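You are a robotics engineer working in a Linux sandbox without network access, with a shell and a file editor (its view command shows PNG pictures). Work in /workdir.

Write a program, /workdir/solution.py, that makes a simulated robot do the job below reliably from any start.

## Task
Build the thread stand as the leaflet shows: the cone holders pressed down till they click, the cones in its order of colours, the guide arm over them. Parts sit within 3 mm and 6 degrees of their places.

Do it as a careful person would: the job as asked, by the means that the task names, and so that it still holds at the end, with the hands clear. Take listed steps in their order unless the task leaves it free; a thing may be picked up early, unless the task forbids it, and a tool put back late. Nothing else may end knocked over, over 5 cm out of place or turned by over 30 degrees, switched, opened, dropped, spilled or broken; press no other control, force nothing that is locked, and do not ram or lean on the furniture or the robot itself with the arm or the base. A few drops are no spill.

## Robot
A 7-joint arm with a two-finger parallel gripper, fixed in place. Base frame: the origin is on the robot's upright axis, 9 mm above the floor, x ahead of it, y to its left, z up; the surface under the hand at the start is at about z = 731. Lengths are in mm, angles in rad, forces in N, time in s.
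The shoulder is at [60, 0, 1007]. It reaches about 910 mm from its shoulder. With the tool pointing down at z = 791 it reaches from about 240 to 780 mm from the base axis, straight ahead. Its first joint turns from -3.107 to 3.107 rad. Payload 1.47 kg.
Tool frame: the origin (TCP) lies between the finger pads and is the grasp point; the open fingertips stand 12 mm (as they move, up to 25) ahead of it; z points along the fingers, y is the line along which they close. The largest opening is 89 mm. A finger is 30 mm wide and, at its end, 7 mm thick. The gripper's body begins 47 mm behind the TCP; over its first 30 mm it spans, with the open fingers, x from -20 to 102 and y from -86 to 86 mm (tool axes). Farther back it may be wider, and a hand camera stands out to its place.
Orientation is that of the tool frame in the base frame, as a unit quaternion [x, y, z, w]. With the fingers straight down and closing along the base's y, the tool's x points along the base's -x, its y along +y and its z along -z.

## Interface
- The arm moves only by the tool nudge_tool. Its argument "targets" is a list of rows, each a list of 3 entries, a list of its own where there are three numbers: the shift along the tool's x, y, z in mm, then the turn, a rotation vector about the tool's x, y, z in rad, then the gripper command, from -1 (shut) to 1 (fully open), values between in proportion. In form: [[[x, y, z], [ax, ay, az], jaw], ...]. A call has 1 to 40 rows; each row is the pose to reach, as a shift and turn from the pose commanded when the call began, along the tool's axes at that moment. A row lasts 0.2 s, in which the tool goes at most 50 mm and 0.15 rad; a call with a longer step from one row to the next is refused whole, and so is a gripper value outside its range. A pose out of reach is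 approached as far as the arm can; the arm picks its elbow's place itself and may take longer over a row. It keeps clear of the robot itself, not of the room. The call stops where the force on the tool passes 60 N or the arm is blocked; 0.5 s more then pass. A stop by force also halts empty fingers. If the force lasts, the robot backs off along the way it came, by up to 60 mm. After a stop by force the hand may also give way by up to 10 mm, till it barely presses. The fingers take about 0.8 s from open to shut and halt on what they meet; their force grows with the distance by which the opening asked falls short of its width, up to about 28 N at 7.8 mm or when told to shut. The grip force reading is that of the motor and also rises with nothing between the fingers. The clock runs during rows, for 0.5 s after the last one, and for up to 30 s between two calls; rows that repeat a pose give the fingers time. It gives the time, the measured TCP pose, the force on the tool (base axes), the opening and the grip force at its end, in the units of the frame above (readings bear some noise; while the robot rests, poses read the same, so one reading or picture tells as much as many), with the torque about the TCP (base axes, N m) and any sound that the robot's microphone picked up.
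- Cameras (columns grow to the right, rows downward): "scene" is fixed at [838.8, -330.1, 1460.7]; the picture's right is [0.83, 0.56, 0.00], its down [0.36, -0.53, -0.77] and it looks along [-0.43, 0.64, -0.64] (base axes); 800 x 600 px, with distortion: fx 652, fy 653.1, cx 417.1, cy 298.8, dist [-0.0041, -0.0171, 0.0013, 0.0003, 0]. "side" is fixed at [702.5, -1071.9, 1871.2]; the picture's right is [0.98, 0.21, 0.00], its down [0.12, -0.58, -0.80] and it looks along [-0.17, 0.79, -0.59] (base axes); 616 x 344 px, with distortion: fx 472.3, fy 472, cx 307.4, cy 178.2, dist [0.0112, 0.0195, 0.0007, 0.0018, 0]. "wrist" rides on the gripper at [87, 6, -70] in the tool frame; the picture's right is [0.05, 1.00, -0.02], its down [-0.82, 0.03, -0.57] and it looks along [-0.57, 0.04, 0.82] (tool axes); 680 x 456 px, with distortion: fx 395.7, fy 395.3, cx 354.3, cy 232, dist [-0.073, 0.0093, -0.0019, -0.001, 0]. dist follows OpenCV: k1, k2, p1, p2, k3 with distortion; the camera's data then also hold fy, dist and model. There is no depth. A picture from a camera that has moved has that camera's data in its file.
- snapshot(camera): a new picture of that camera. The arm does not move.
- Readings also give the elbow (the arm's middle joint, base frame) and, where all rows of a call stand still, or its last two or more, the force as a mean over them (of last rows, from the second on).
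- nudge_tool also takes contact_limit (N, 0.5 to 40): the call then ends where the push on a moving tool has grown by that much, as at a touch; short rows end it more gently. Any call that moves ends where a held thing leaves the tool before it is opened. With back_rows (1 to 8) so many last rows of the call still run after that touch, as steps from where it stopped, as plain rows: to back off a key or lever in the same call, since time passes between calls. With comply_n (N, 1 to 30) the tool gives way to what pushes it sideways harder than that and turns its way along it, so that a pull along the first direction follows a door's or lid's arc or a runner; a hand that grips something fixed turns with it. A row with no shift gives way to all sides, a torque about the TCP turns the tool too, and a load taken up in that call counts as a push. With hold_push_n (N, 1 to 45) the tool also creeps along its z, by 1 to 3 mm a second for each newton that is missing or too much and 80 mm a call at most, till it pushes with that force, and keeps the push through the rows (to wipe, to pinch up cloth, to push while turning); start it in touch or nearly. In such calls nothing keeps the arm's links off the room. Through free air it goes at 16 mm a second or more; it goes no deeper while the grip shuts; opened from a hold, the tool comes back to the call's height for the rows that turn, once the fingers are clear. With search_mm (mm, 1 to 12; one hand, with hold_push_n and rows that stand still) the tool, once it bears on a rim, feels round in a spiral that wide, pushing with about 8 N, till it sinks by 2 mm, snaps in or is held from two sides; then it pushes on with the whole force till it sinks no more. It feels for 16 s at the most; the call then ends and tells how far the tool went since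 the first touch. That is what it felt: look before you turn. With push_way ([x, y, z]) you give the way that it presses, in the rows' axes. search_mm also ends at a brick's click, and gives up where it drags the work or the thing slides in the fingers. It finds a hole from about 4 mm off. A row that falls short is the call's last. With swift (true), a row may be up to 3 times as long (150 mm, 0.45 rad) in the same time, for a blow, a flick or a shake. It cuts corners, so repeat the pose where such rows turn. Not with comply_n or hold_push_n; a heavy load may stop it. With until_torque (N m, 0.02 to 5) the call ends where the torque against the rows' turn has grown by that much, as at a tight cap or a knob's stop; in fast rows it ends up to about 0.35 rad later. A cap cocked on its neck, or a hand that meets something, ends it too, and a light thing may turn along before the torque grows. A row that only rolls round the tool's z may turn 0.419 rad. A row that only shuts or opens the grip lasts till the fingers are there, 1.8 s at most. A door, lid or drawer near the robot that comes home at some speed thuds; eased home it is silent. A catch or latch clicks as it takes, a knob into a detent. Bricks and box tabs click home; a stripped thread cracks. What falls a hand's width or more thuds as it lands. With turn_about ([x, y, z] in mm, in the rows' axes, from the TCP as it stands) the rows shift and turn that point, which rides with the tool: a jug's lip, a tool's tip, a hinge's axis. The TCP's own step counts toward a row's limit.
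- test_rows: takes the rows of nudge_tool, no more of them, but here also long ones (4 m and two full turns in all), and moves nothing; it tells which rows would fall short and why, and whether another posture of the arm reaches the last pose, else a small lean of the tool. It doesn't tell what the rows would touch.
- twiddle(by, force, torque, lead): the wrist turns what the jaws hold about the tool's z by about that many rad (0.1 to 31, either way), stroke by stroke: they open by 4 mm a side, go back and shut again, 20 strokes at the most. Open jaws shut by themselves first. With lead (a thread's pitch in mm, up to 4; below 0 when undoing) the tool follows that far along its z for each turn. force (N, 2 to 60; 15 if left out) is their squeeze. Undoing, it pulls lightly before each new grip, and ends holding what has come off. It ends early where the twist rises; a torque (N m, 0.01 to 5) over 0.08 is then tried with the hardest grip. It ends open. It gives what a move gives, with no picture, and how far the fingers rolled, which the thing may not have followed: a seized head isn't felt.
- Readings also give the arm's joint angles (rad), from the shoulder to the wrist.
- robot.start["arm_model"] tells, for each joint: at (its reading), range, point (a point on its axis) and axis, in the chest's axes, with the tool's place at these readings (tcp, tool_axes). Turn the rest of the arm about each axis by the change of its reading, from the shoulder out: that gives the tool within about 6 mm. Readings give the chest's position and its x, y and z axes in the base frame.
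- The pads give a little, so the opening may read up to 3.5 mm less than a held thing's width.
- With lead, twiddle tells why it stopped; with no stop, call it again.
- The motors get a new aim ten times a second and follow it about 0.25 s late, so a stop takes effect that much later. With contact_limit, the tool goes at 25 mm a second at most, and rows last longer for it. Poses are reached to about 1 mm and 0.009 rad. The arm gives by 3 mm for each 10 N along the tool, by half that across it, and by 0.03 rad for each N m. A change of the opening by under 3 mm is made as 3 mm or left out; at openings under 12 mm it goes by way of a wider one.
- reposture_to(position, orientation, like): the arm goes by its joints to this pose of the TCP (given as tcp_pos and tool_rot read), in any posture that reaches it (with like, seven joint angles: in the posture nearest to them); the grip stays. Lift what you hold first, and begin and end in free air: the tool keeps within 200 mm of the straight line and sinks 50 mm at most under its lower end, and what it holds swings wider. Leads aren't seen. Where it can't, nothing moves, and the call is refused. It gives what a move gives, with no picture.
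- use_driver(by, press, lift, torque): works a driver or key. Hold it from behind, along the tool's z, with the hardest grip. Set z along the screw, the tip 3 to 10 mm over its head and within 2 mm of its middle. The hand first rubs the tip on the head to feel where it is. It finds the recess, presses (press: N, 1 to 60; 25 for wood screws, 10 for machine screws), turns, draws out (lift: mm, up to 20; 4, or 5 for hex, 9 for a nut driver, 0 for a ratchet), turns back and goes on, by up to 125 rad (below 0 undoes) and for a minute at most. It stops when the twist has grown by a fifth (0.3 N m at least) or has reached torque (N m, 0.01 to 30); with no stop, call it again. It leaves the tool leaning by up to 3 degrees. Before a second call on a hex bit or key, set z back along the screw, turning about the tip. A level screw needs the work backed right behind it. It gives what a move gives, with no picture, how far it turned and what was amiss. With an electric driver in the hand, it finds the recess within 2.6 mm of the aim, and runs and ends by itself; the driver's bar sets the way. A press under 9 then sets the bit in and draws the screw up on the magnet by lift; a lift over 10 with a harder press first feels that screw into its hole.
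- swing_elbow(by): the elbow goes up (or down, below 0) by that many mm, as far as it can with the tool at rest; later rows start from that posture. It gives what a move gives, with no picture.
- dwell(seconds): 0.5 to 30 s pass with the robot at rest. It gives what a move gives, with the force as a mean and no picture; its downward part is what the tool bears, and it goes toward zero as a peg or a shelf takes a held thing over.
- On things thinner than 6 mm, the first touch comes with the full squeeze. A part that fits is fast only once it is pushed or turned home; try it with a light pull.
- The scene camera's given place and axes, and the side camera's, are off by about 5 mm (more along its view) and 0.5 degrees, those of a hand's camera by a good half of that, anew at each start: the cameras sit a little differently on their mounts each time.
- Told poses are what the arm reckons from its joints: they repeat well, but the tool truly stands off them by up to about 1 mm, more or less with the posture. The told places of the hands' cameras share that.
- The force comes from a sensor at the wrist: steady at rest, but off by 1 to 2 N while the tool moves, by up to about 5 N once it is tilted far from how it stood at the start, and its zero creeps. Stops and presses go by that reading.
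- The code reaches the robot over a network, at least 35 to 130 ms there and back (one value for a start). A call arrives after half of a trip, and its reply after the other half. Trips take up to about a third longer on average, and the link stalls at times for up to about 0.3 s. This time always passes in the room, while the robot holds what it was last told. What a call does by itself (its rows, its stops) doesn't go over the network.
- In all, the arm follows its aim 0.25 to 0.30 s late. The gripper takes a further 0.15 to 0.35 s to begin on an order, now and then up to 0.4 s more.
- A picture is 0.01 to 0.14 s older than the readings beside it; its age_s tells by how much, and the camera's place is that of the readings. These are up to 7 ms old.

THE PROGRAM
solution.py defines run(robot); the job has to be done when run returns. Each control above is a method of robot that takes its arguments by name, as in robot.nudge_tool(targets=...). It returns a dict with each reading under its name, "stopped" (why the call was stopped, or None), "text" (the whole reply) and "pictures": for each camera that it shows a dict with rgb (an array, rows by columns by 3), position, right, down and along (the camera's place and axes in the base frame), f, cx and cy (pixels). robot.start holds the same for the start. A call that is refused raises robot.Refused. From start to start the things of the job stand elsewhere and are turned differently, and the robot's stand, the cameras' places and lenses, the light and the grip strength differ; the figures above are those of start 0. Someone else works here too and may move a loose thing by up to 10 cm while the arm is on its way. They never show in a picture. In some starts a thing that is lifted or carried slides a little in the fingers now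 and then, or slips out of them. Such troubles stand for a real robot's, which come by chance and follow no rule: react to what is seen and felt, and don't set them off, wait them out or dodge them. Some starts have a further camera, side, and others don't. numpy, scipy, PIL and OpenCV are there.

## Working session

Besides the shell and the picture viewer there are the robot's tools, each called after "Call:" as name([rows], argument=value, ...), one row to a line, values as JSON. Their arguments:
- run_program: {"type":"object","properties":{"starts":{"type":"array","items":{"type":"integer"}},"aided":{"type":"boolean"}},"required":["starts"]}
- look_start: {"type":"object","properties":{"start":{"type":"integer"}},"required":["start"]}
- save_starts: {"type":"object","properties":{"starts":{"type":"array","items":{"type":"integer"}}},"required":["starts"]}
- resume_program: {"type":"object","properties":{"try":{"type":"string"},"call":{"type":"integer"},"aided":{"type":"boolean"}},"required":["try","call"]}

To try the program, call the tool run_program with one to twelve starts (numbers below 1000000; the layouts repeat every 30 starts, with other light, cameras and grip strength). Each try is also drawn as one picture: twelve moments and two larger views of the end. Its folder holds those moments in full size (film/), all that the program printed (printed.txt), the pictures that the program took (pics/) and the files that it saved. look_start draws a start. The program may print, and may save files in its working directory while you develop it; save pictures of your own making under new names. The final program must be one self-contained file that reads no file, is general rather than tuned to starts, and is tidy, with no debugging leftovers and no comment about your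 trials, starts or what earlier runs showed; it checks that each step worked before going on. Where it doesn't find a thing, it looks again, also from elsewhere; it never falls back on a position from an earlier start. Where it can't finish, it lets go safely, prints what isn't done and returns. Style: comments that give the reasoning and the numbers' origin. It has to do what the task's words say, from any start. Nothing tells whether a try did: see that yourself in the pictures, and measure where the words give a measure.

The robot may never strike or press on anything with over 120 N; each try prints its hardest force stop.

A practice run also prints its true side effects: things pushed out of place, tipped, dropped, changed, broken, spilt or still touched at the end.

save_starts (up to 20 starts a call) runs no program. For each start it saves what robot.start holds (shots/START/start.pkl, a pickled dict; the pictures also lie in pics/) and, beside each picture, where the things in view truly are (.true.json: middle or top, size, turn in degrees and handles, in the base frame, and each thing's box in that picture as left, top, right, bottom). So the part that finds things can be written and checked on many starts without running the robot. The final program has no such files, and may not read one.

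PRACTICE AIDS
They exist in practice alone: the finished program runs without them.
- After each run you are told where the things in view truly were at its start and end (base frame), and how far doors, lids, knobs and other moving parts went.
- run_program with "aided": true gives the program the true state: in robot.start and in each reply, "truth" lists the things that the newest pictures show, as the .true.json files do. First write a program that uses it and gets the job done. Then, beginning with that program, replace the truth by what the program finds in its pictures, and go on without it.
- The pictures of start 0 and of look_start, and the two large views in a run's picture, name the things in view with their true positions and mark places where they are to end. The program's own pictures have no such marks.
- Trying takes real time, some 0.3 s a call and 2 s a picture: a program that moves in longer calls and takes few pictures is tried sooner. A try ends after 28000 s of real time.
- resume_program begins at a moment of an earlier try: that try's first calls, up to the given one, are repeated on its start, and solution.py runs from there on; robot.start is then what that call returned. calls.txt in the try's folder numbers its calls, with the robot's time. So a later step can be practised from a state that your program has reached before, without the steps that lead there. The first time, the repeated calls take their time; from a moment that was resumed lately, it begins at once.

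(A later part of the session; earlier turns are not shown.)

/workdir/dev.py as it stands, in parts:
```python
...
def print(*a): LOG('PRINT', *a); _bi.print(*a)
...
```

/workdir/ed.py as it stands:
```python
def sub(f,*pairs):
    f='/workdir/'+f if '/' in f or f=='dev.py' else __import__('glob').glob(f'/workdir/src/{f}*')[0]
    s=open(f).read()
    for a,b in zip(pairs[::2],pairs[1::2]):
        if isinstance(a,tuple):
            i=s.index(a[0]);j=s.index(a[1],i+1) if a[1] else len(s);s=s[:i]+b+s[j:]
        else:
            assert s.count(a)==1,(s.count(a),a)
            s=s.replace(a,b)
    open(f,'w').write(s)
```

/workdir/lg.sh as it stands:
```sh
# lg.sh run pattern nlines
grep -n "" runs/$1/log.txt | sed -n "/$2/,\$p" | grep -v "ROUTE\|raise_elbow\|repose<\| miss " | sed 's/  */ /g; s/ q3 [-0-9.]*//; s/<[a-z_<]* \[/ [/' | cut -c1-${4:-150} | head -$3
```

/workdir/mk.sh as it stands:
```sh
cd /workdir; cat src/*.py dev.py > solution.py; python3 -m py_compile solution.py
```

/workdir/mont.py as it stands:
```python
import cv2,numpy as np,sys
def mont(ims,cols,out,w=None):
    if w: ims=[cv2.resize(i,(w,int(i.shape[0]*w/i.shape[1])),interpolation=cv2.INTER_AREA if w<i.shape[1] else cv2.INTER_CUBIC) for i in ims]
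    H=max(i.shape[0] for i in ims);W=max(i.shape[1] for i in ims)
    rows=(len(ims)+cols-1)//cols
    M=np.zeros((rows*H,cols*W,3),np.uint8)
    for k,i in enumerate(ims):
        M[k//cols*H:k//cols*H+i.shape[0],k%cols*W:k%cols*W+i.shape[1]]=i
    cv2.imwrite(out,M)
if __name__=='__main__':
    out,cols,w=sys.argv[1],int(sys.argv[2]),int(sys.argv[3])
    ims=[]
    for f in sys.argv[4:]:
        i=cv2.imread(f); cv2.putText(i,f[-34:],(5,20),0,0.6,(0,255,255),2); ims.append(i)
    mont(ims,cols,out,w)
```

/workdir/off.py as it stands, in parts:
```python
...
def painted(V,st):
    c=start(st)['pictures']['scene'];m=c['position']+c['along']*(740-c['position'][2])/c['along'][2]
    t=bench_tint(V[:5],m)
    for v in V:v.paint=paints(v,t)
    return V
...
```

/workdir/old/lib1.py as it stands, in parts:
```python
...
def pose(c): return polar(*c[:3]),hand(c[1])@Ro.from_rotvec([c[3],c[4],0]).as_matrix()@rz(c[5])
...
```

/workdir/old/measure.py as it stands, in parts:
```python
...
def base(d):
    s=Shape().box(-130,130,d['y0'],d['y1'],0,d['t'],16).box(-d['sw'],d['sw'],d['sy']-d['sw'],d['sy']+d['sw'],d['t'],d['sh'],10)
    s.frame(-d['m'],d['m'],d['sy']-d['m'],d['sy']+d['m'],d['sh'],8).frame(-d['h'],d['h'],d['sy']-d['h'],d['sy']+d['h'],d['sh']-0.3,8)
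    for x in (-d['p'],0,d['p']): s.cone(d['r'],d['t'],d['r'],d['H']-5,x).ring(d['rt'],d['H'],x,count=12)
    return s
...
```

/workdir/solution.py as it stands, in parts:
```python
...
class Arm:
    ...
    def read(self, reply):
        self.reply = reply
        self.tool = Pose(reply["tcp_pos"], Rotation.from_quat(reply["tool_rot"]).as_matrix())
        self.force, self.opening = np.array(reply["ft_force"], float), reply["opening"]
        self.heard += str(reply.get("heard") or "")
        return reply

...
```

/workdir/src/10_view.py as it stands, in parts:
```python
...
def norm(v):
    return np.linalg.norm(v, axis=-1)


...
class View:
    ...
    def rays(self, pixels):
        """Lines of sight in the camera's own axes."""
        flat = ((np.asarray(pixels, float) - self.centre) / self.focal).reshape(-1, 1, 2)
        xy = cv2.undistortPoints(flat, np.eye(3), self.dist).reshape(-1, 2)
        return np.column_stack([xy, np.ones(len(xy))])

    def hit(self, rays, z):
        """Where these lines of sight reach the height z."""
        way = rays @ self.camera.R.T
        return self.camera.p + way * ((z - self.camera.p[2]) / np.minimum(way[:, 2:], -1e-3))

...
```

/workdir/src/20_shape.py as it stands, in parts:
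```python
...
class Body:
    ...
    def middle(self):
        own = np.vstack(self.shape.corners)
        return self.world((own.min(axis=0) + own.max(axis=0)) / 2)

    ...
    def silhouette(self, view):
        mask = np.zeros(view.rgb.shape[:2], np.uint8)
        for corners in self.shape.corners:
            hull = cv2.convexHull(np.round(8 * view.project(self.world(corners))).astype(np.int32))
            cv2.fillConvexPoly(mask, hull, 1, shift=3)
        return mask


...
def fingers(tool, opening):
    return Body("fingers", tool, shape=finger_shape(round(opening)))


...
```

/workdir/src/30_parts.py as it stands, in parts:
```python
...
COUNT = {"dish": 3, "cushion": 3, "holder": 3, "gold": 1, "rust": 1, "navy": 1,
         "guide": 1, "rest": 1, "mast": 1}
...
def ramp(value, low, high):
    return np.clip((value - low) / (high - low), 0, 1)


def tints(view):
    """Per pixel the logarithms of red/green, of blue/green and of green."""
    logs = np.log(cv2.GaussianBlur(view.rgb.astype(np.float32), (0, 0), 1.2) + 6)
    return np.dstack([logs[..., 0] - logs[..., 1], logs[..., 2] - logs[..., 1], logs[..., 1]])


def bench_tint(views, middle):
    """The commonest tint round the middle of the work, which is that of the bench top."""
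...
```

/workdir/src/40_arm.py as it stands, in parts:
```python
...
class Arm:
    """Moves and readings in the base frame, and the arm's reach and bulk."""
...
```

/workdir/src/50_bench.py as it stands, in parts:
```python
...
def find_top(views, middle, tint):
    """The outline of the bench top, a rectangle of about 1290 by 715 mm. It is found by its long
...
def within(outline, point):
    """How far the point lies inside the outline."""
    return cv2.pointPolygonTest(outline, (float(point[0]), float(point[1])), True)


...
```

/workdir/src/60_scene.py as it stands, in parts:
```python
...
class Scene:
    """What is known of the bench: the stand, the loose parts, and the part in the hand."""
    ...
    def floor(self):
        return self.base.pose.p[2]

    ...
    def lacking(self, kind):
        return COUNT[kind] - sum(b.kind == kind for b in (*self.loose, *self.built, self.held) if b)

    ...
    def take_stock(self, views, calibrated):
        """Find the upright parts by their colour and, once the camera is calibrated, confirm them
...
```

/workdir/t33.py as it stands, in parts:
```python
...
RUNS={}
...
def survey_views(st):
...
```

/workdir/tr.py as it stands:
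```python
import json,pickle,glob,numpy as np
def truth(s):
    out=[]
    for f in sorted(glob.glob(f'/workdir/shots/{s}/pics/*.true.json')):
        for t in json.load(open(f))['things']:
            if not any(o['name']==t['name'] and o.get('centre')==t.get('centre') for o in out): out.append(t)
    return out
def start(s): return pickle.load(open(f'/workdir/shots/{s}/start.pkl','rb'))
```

View /workdir/v/a.png

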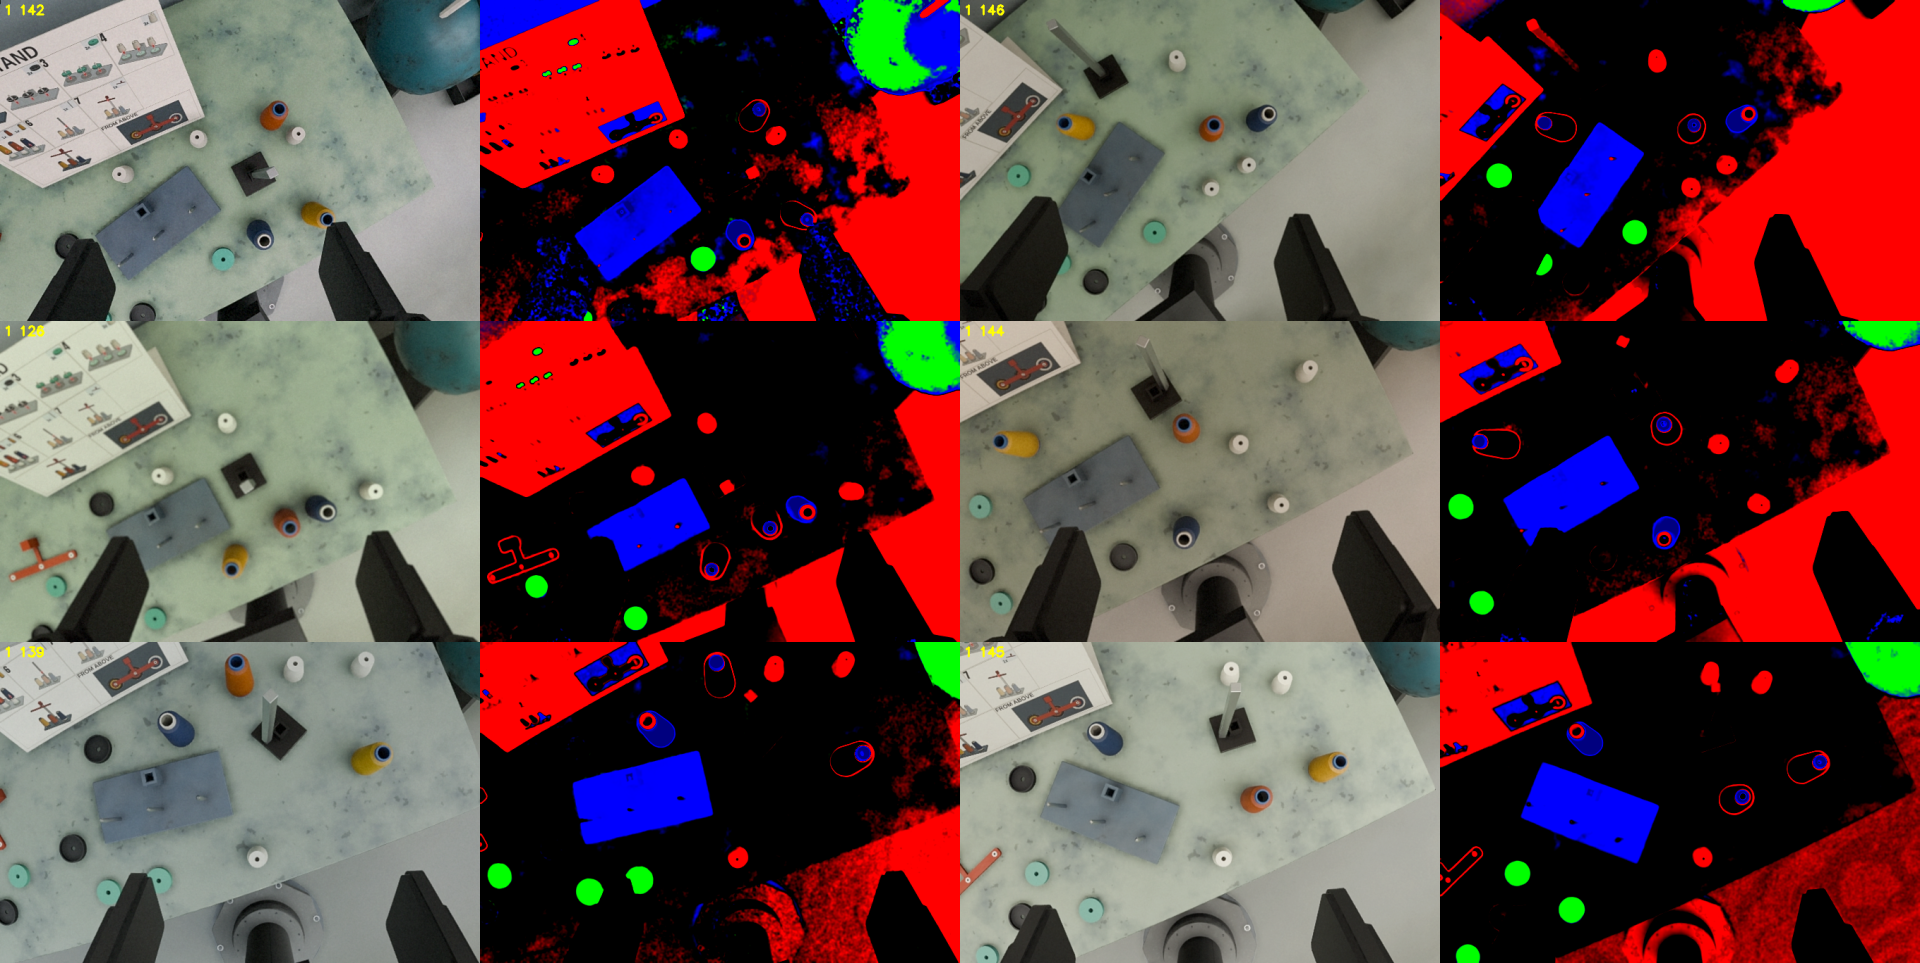

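```bash
cd /workdir; cat > t37.py <<'E'
from t33 import *
rows=[]
for st in sorted(RUNS):
    V=survey_views(st); B=V[0].bodies; base=[b for b in B if b.kind=='base'][0]; tint=bench_tint(V,base.pose.p); top=find_top(V,base.pose.p,tint)
    Hs=[];Bs=[];Ps=[]
    for v in V:
        values=tints(v); off=norm(values[...,:2]-tint); bench=np.median(values[(off < max(0.04, np.percentile(off, 3)))], axis=0)
        red,blue,light=np.moveaxis(values-bench,2,0); w=red + 0.12 * np.maximum(light, 0) - 0.3 * np.minimum(blue, 0)
        fin=fingers(v.tool,v.opening).silhouette(v)
        oth=np.max([fin]+[b.silhouette(v) for b in B if b.kind!='holder'],axis=0); hol=np.max([b.silhouette(v) for b in B if b.kind=='holder'],axis=0)
        Hs.append(w[(cv2.erode(hol,np.ones((5,5)))>0)&(oth==0)])
        px=np.argwhere(cv2.dilate(oth|hol,np.ones((15,15)))==0)[::40]; P=v.hit(v.rays(px[:,::-1]),base.pose.p[2])
        ok=np.array([within(top,p)>15 for p in P]); Bs.append(w[px[ok,0],px[ok,1]])
        Ps.append(values[::4,::4].reshape(-1,3))
    Ps=np.vstack(Ps); paper=np.median(Ps[Ps[:,2]>np.percentile(Ps[:,2],98)],axis=0)[:2]-tint
    L=Ps[:,2]+Ps[:,0]; paper2=np.median(Ps[L>np.percentile(L,98)],axis=0)[:2]-tint
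    rows.append([st,*paper2,*np.percentile(np.concatenate(Hs),[10,50]),*np.percentile(np.concatenate(Bs),[95,99])])
rows=np.array(rows); np.set_printoptions(precision=3)
print(rows[np.argsort(rows[:,1])][list(range(0,50,4))+list(range(50,65))])
E
python3 t37.py
```

```text
[[131.      0.043   0.062   0.054   0.075   0.029   0.039]
 [  9.      0.048   0.066   0.063   0.082   0.02    0.026]
 [ 50.      0.059   0.088   0.066   0.087   0.023   0.033]
 [ 24.      0.068   0.072   0.074   0.097   0.025   0.033]
 [125.      0.074   0.059   0.096   0.11    0.029   0.04 ]
 [128.      0.08    0.028   0.078   0.106   0.036   0.047]
 [  5.      0.082   0.089   0.083   0.104   0.025   0.034]
 [ 21.      0.085   0.111   0.093   0.127   0.03    0.042]
 [148.      0.086   0.089   0.087   0.126   0.026   0.035]
 [ 19.      0.092   0.083   0.103   0.123   0.023   0.031]
 [  1.      0.094   0.031   0.075   0.099   0.029   0.041]
 [ 65.      0.097   0.037   0.101   0.144   0.036   0.053]
 [ 41.      0.099   0.035   0.085   0.12    0.031   0.042]
 [ 15.      0.102   0.047   0.1     0.134   0.036   0.049]
 [  7.      0.102   0.042   0.083   0.131   0.041   0.056]
 [ 23.      0.106   0.035   0.098   0.13    0.039   0.064]
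 [120.      0.106   0.062   0.084   0.112   0.032   0.044]
 [133.      0.106   0.053   0.086   0.133   0.039   0.054]
 [127.      0.109   0.095   0.09    0.117   0.044   0.059]
 [ 12.      0.114   0.118   0.082   0.116   0.03    0.043]
 [121.      0.115   0.054   0.105   0.129   0.032   0.042]
 [135.      0.116   0.041   0.113   0.146   0.048   0.066]
 [ 13.      0.117   0.074   0.119   0.158   0.04    0.054]
 [147.      0.117   0.095   0.118   0.138   0.034   0.046]
 [ 28.      0.129   0.056   0.108   0.141   0.034   0.052]
 [ 36.      0.134  -0.004   0.114   0.142   0.054   0.074]
 [146.      0.155   0.146   0.136   0.165   0.048   0.073]
 [142.      0.176   0.127   0.159   0.19    0.077   0.111]]
```

```bash
cd /workdir; python3 - <<'E'
from ed import sub
sub('30','def paints(view, tint):','''def paleness(views, tint):
    """How much less green than the bench the brightest things are, the paper and the floor. It
    grows with the camera's colour saturation."""
    values = np.vstack([tints(view)[::4, ::4].reshape(-1, 3) for view in views])
    light = values[:, 0] + values[:, 2]
    return np.clip(np.median(values[light > np.percentile(light, 98) - 1e-3, 0]) - tint[0], 0.085, 0.2)


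def paints(view, tint, pale):''',
'''    white = ramp(red + 0.12 * np.maximum(light, 0) - 0.3 * np.minimum(blue, 0), 0.025, 0.055)
''','''    white = ramp((red + 0.12 * np.maximum(light, 0) - 0.3 * np.minimum(blue, 0)) / pale, 0.3, 0.62)
''')
sub('80','''        self.arm, self.scene, self.plan, self.tint = Arm(robot), None, None, None
''','''        self.arm, self.scene, self.plan = Arm(robot), None, None
        self.tint = self.pale = None
''','''        view.paint = paints(view, self.tint)
        return view
''','''        view.paint = paints(view, self.tint, self.pale)
        return view
''','''        for view in views:
            view.paint = paints(view, self.tint)
''','''        self.pale = paleness(views, self.tint)
        for view in views:
            view.paint = paints(view, self.tint, self.pale)
''')
E
sed -i 's/    for v in V:v.paint=paints(v,t)/    pl=paleness(V[:5],t)\n    for v in V:v.paint=paints(v,t,pl)/' off.py
cat > t38.py <<'E'
from t33 import *
import off, json
lines=[]
def L(*a): lines.append(a)
off.LOG=L
for st in [s for s in sorted(RUNS) if s%2==int(sys.argv[1])]:
    V=survey_views(st); B=V[0].bodies; base=[b for b in B if b.kind=='base'][0]; tint=bench_tint(V,base.pose.p)
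    sc=Scene(find_top(V,base.pose.p,tint),base); sc.leaflet=[b for b in B if b.kind=='leaflet'][0]; lines.clear()
    sc.take_stock(V,True)
    new=[(b.kind,b.middle().round()) for b in sc.loose if not any(o.kind==b.kind and norm(o.middle()-b.middle())<5 for o in B)]
    M=[l for l in lines if l[0]=='MEASURE']
    print(st,len(M),[k for k in COUNT if sc.lacking(k)],new,'holder %.2f'%min(l[3] for l in M if l[1]=='holder'),'min',min((round((l[3]+2*l[4])/3,2).item(),l[1]) for l in M),flush=True)
E
(python3 t38.py 0 > v/o0.txt 2>&1 &  python3 t38.py 1 > v/o1.txt 2>&1; wait); sort -n v/o0.txt v/o1.txt | tr '\n' ';' | sed 's/ \[\] \[\] holder//g; s/ min//g'
```

```text
1 14 0.88 (0.75, 'guide');2 14 0.94 (0.76, 'dish');3 14 0.83 (0.75, 'dish');4 14 0.90 (0.69, 'dish');5 14 0.98 (0.73, 'dish');6 14 0.85 (0.74, 'dish');7 14 0.90 (0.73, 'dish');9 14 0.92 (0.73, 'rust');10 14 0.74 (0.73, 'guide');11 14 0.84 (0.71, 'dish');12 14 0.94 (0.74, 'gold');13 14 0.90 (0.76, 'dish');14 14 0.96 (0.74, 'gold');15 14 0.86 (0.71, 'dish');16 14 0.92 (0.7, 'rust');17 14 0.91 (0.71, 'gold');18 14 0.92 (0.75, 'guide');19 14 0.88 (0.77, 'dish');20 14 0.94 (0.76, 'gold');21 14 0.80 (0.65, 'rest');22 14 0.96 (0.73, 'gold');23 14 0.96 (0.68, 'rest');24 14 0.92 (0.74, 'gold');25 14 0.93 (0.78, 'guide');26 14 0.92 (0.74, 'dish');27 14 0.98 (0.7, 'gold');28 14 0.84 (0.7, 'dish');29 14 0.99 (0.75, 'guide');36 14 0.86 (0.77, 'dish');39 14 0.93 (0.72, 'gold');41 14 0.94 (0.7, 'guide');50 14 [] [('holder', array([596.,  23., 770.]))] holder 0.94 (0.75, 'dish');65 14 0.96 (0.71, 'dish');79 14 0.97 (0.75, 'guide');89 14 0.96 (0.67, 'gold');100 14 0.95 (0.79, 'dish');120 14 0.95 (0.75, 'dish');121 14 0.90 (0.74, 'guide');122 14 0.80 (0.65, 'guide');123 14 0.87 (0.75, 'rest');124 14 0.95 (0.76, 'dish');125 14 0.91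 (0.76, 'dish');126 14 0.79 (0.64, 'navy');127 14 0.88 (0.78, 'dish');128 14 0.97 (0.78, 'dish');129 14 0.92 (0.76, 'dish');130 14 ['mast'] [] holder 0.88 (0.77, 'dish');131 14 0.88 (0.77, 'dish');132 14 0.97 (0.65, 'gold');133 14 0.76 (0.7, 'rust');134 14 0.93 (0.75, 'dish');135 14 0.87 (0.74, 'dish');136 14 0.91 (0.73, 'guide');137 14 0.94 (0.67, 'gold');138 14 0.92 (0.75, 'dish');139 14 0.89 (0.76, 'guide');140 14 0.90 (0.73, 'gold');141 14 0.86 (0.69, 'dish');142 14 [] [('gold', array([ 304., -355.,  800.])), ('navy', array([ 336., -225.,  800.])), ('cushion', array([345., 200., 752.])), ('cushion', array([ 323., -123.,  752.])), ('dish', array([304., 108., 753.]))] holder 0.97 (0.77, 'dish');143 14 0.91 (0.71, 'rest');144 14 [] [('holder', array([ 347., -304.,  759.]))] holder 0.82 (0.73, 'guide');145 14 0.96 (0.76, 'guide');146 14 [] [('holder', array([ 336., -406.,  759.]))] holder 0.89 (0.75, 'dish');147 14 0.97 (0.78, 'dish');148 14 0.90 (0.74, 'dish');
```

```bash
cd /workdir; sh lg.sh 038_start145 "===== mast" 75 170 | grep -v "VIEW\|anew"; grep -h "STANDING\|overview<survey" runs/*start130/log.txt | head -24 | cut -c1-100
```

```text
464:===== mast 0
466: 563.6 glide [ 691.8 153.1 1051.5] F [-0.5 -0.3 0.3] op 88.3 0.2/0.1 1169 
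469:SIGHT mast [696.5 153.32 741.94] [0.44 0.01 0. ] yaw 16.998 tilt 0.0 sup 0.74 col None
470:GRASP mast [654.71 0.24 970.4 0. 0. -0.06] 0.03 30.77
472: 565.8 glide [ 696.8 153.6 1021.1] F [-0.5 0.3 0.2] op 30.8 0.0/0.1 1184 
473: 568.7 lower [696.9 154.1 970.2] F [-0.5 -0.4 0.3] op 30.8 0.2/0.1 1197 
475:SIGHT mast [698.13 153.37 741.94] [1.63 0.06 0. ] yaw 19.291 tilt 0.0 sup 0.83 col None
476: 570.6 grip [696.8 153.2 969.5] F [-0.4 0.1 0.4] op 13.7 28.1/0.1 1197 
477:GRIP 12.77 13.7 28.1
479: 577.2 glide [ 521.9 329.4 1033. ] F [ 0. 0.4 -1.1] op 13.7 28.3/0.1 1268 
481:FOOT -1.25 3.582
482:HELD [ 0.67 -0.76 227.57] [0.01 0.59 0.02] [ 0.04 -0.33 -0.2 ] 0.673 0.666
483:BASE [-0.27 -0.21 0. ] 0.07 0.732
484: 579.5 glide [ 521.4 328.5 1016.6] F [ 0. 0.5 -0.6] op 13.7 27.7/0.1 1268 
485: 582.1 lower [ 521.7 329.2 1000.5] F [ 0.4 0.1 -0.6] op 13.7 28.0/0.1 1267 
487: 583.4 lower [521.6 329.4 982.8] F [-0.3 -0.2 -0.4] op 13.7 28.4/0.1 1266 
488: 586.9 lower [522.5 329.5 975.3] F [-0.1 -0.1 0.5] op 13.7 27.8/0.1 1266 stopped in row 14: the force on the tool changed by 
489:OVER SEAT [1.15 0.45 0.11] 0
490: 588.5 grip [521.3 328.3 975.2] F [-0.3 0.4 0.4] op 25.6 0.0/0.1 1267 
491: 590.5 glide [ 521.2 329. 1042.8] F [-0.3 0.3 -0.3] op 25.6 0.1/0.1 1268 
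493:BASE [-0.14 0.06 0. ] 0.081 0.715
494:PLACED mast [-0.54 -3.21 2.77] 0.125 0.721 None
495:MAST first [ 1.83 59.58 254.32] 0.665
496:===== guide 0
498: 597.2 glide [288.9 640.7 894. ] F [-0.3 0.2 0.6] op 88.8 0.1/-0.2 1161 
500:SIGHT guide [289.06 641.5 734.36] [1. 0.75 0. ] yaw -32.29 tilt 0.0 sup 0.845 col 0.466
501: share guide [0.46579770781412844]
502:GRASP guide [681.17 1.23 767.28 0. 0. 0.22] 0.11 40.947
504: 600.5 glide [289.5 641.3 802.9] F [-0.3 0.5 0.3] op 41.2 0.0/-0.2 1138 
505: 602.6 lower [289.3 641.6 766.4] F [-0.5 0.3 0.5] op 41.2 0.0/-0.2 1123 
507:SIGHT guide [288.58 641.54 734.36] [-0.48 0.05 0. ] yaw -32.34 tilt 0.0 sup 0.803 col 0.734
508: 604.4 grip [289.4 642. 767. ] F [-0.4 0.4 0.9] op 23.2 27.8/-0.2 1123 
509:GRIP 22.958 23.2 27.8
511: 612.3 glide [ 522.9 326.4 1042.8] F [-0.2 0.5 -0.3] op 23.2 27.7/0.0 1270 
513:HELD [-8.18 0.02 40.77] [-5.56 -0.1 8.22] [ 0.24 -5.27 -0.13] 0.797 0.501
514:BASE [ 0.05 -0.31 0. ] -0.207 0.689
515:MAST top [ 0.75 59.64 254.32] 0.774
516: 614.8 glide [ 525.9 326.7 1034.4] F [-0.4 0.6 0.8] op 23.2 27.9/-0.1 1276 
517: 617.3 lower [ 526.1 327.3 1021.8] F [-0.5 0.4 3.4] op 23.2 28.0/-0.1 1276 
519: 618.3 lower [ 526.4 327.7 1021.9] F [-1. 0.1 11.8] op 23.2 28.4/-0.1 1276 
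521: 620.9 lower [ 528.7 328.8 1022.5] F [-0.4 0.4 1.4] op 23.2 28.2/-0.1 1276 stopped in row 10: the force on the tool changed by 
522:PRINT guide arm: it jams above its seat
523: 622.8 glide [ 528.2 328.6 1057.1] F [-0.7 0.6 -0.1] op 23.2 27.4/-0.1 1276 
526: 629.2 glide [262.2 589.4 815.2] F [-0.3 0.4 0.6] op 23.2 27.6/-0.3 1211 
528:HELD [-8.14 0.18 40.68] [-0.24 -0.04 -0.09] [-0.35 0.79 -0.13] 0.85 0.85
530: 631.3 glide [262.3 589.6 795. ] F [-0.4 0.4 0.4] op 23.2 28.3/-0.3 1202 
532: 634.9 lower [262.1 590. 773.5] F [-0.4 0.3 0.1] op 23.2 28.1/-0.3 1192 
533: 636.5 grip [262.1 590. 773.4] F [-0.4 0.2 0.5] op 35.2 0.0/-0.3 1192 
534: 638.9 glide [261.6 590.2 894.9] F [-0.2 0.2 0.5] op 35.2 0.1/-0.2 1232 
536: 641.5 glide [ 185.1 633.5 1064.6] F [-0.3 0.6 0.8] op 88.3 0.1/-0.2 1271 
539: 644.0 glide [ 217.6 473.1 1064.6] F [-0.3 0.2 1.5] op 88.3 0.0/0.3 1297 
542: 646.5 glide [ 349.3 567.7 1064.3] F [-0.8 0.4 1. ] op 88.3 0.0/-0.1 1278 
548:ANEW guide (array([253.15, 564.52, 749.22]), 0.0)
550: 652.3 glide [262.2 591.9 894.1] F [-0.3 0.1 0.4] op 88.3 0.0/-0.2 1217 
552:SIGHT guide [262.41 592.14 734.36] [-0.13 0.36 0. ] yaw -18.92 tilt 0.0 sup 0.842 col 0.538
553: share guide [0.5380859054437205]
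554:GRASP guide [625.78 1.24 767.28 0. 0. 0. ] 0.0 40.947
556: 656.0 glide [262.1 591.7 803.5] F [-0.8 -0.1 0.6] op 40.4 0.1/-0.3 1191 
558: 659.0 lower [262.1 592.4 767.1] F [-0.4 0.1 0.8] op 40.4 0.1/-0.3 1177 
    5.2 repose<overview<survey [ 560.9   26.2 1280. ] F [ 0.4  0.6 -0.1] op 88.8 0.1 q3 -0.0/-0.0 13
  VIEW 0 overview<survey
    7.5 repose<overview<survey [ 445.8  212.8 1280.4] F [0.4 0.7 0.1] op 88.8 0.1 q3 0.0/0.0 1296  
  VIEW 1 overview<survey
    9.1 repose<overview<survey [ 302.6  342.2 1279.5] F [-0.1  0.9 -0.2] op 88.8 0.0 q3 0.0/0.0 1292
  VIEW 2 overview<survey
    10.6 repose<overview<survey [ 132.2  433.7 1279.6] F [-0.2  0.9 -0.1] op 88.8 0.0 q3 0.0/0.0 129
  VIEW 3 overview<survey
    12.2 repose<overview<survey [ -80.3  480.6 1280. ] F [-0.3  0.3 -0.1] op 88.8 0.1 q3 0.1/0.0 130
  VIEW 4 overview<survey
    22.1 repose<overview<survey [ 628.5  161.6 1280.2] F [ 0.5  0.7 -0.1] op 88.8 0.1 q3 -0.0/0.0 12
  VIEW 5 overview<survey
    23.6 repose<overview<survey [ 455.8  353.2 1279.4] F [ 0.2  0.8 -0.3] op 88.8 0.0 q3 0.0/0.0 130
  VIEW 6 overview<survey
    25.9 repose<overview<survey [ 258.1  470.8 1280.2] F [ 0.   0.7 -0.1] op 88.8 0.1 q3 0.0/0.0 130
  VIEW 7 overview<survey
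    27.7 repose<overview<survey [  31.7  529.3 1280.1] F [-0.3  0.7  0. ] op 88.8 0.1 q3 0.0/-0.0 13
  VIEW 8 overview<survey
    31.5 glide<repose<overview<survey [-224.8  518.2 1280.8] F [-0.3  0.3 -0.1] op 88.8 0.0 q3 0.8/-
  VIEW 9 overview<survey
STANDING [704.83 451.57 734.44] [ 16.9  -15.14   8.19] 30.791 0.69
STANDING [704.83 451.57 734.44] [ 16.9  -15.14   8.19] 30.791 0.69
STANDING [699.17 447.02 739.7 ] [ 21.24 -15.3    8.09] 27.386 0.712
STANDING [699.17 447.02 739.7 ] [ 21.24 -15.3    8.09] 27.386 0.712
```

```bash
cd /workdir; sh mk.sh; python3 -c "import ast;ast.parse(open('solution.py').read())"; df -h /workdir | tail -1
```

```text
/dev/vda        252G   12G   70G  15% /
```

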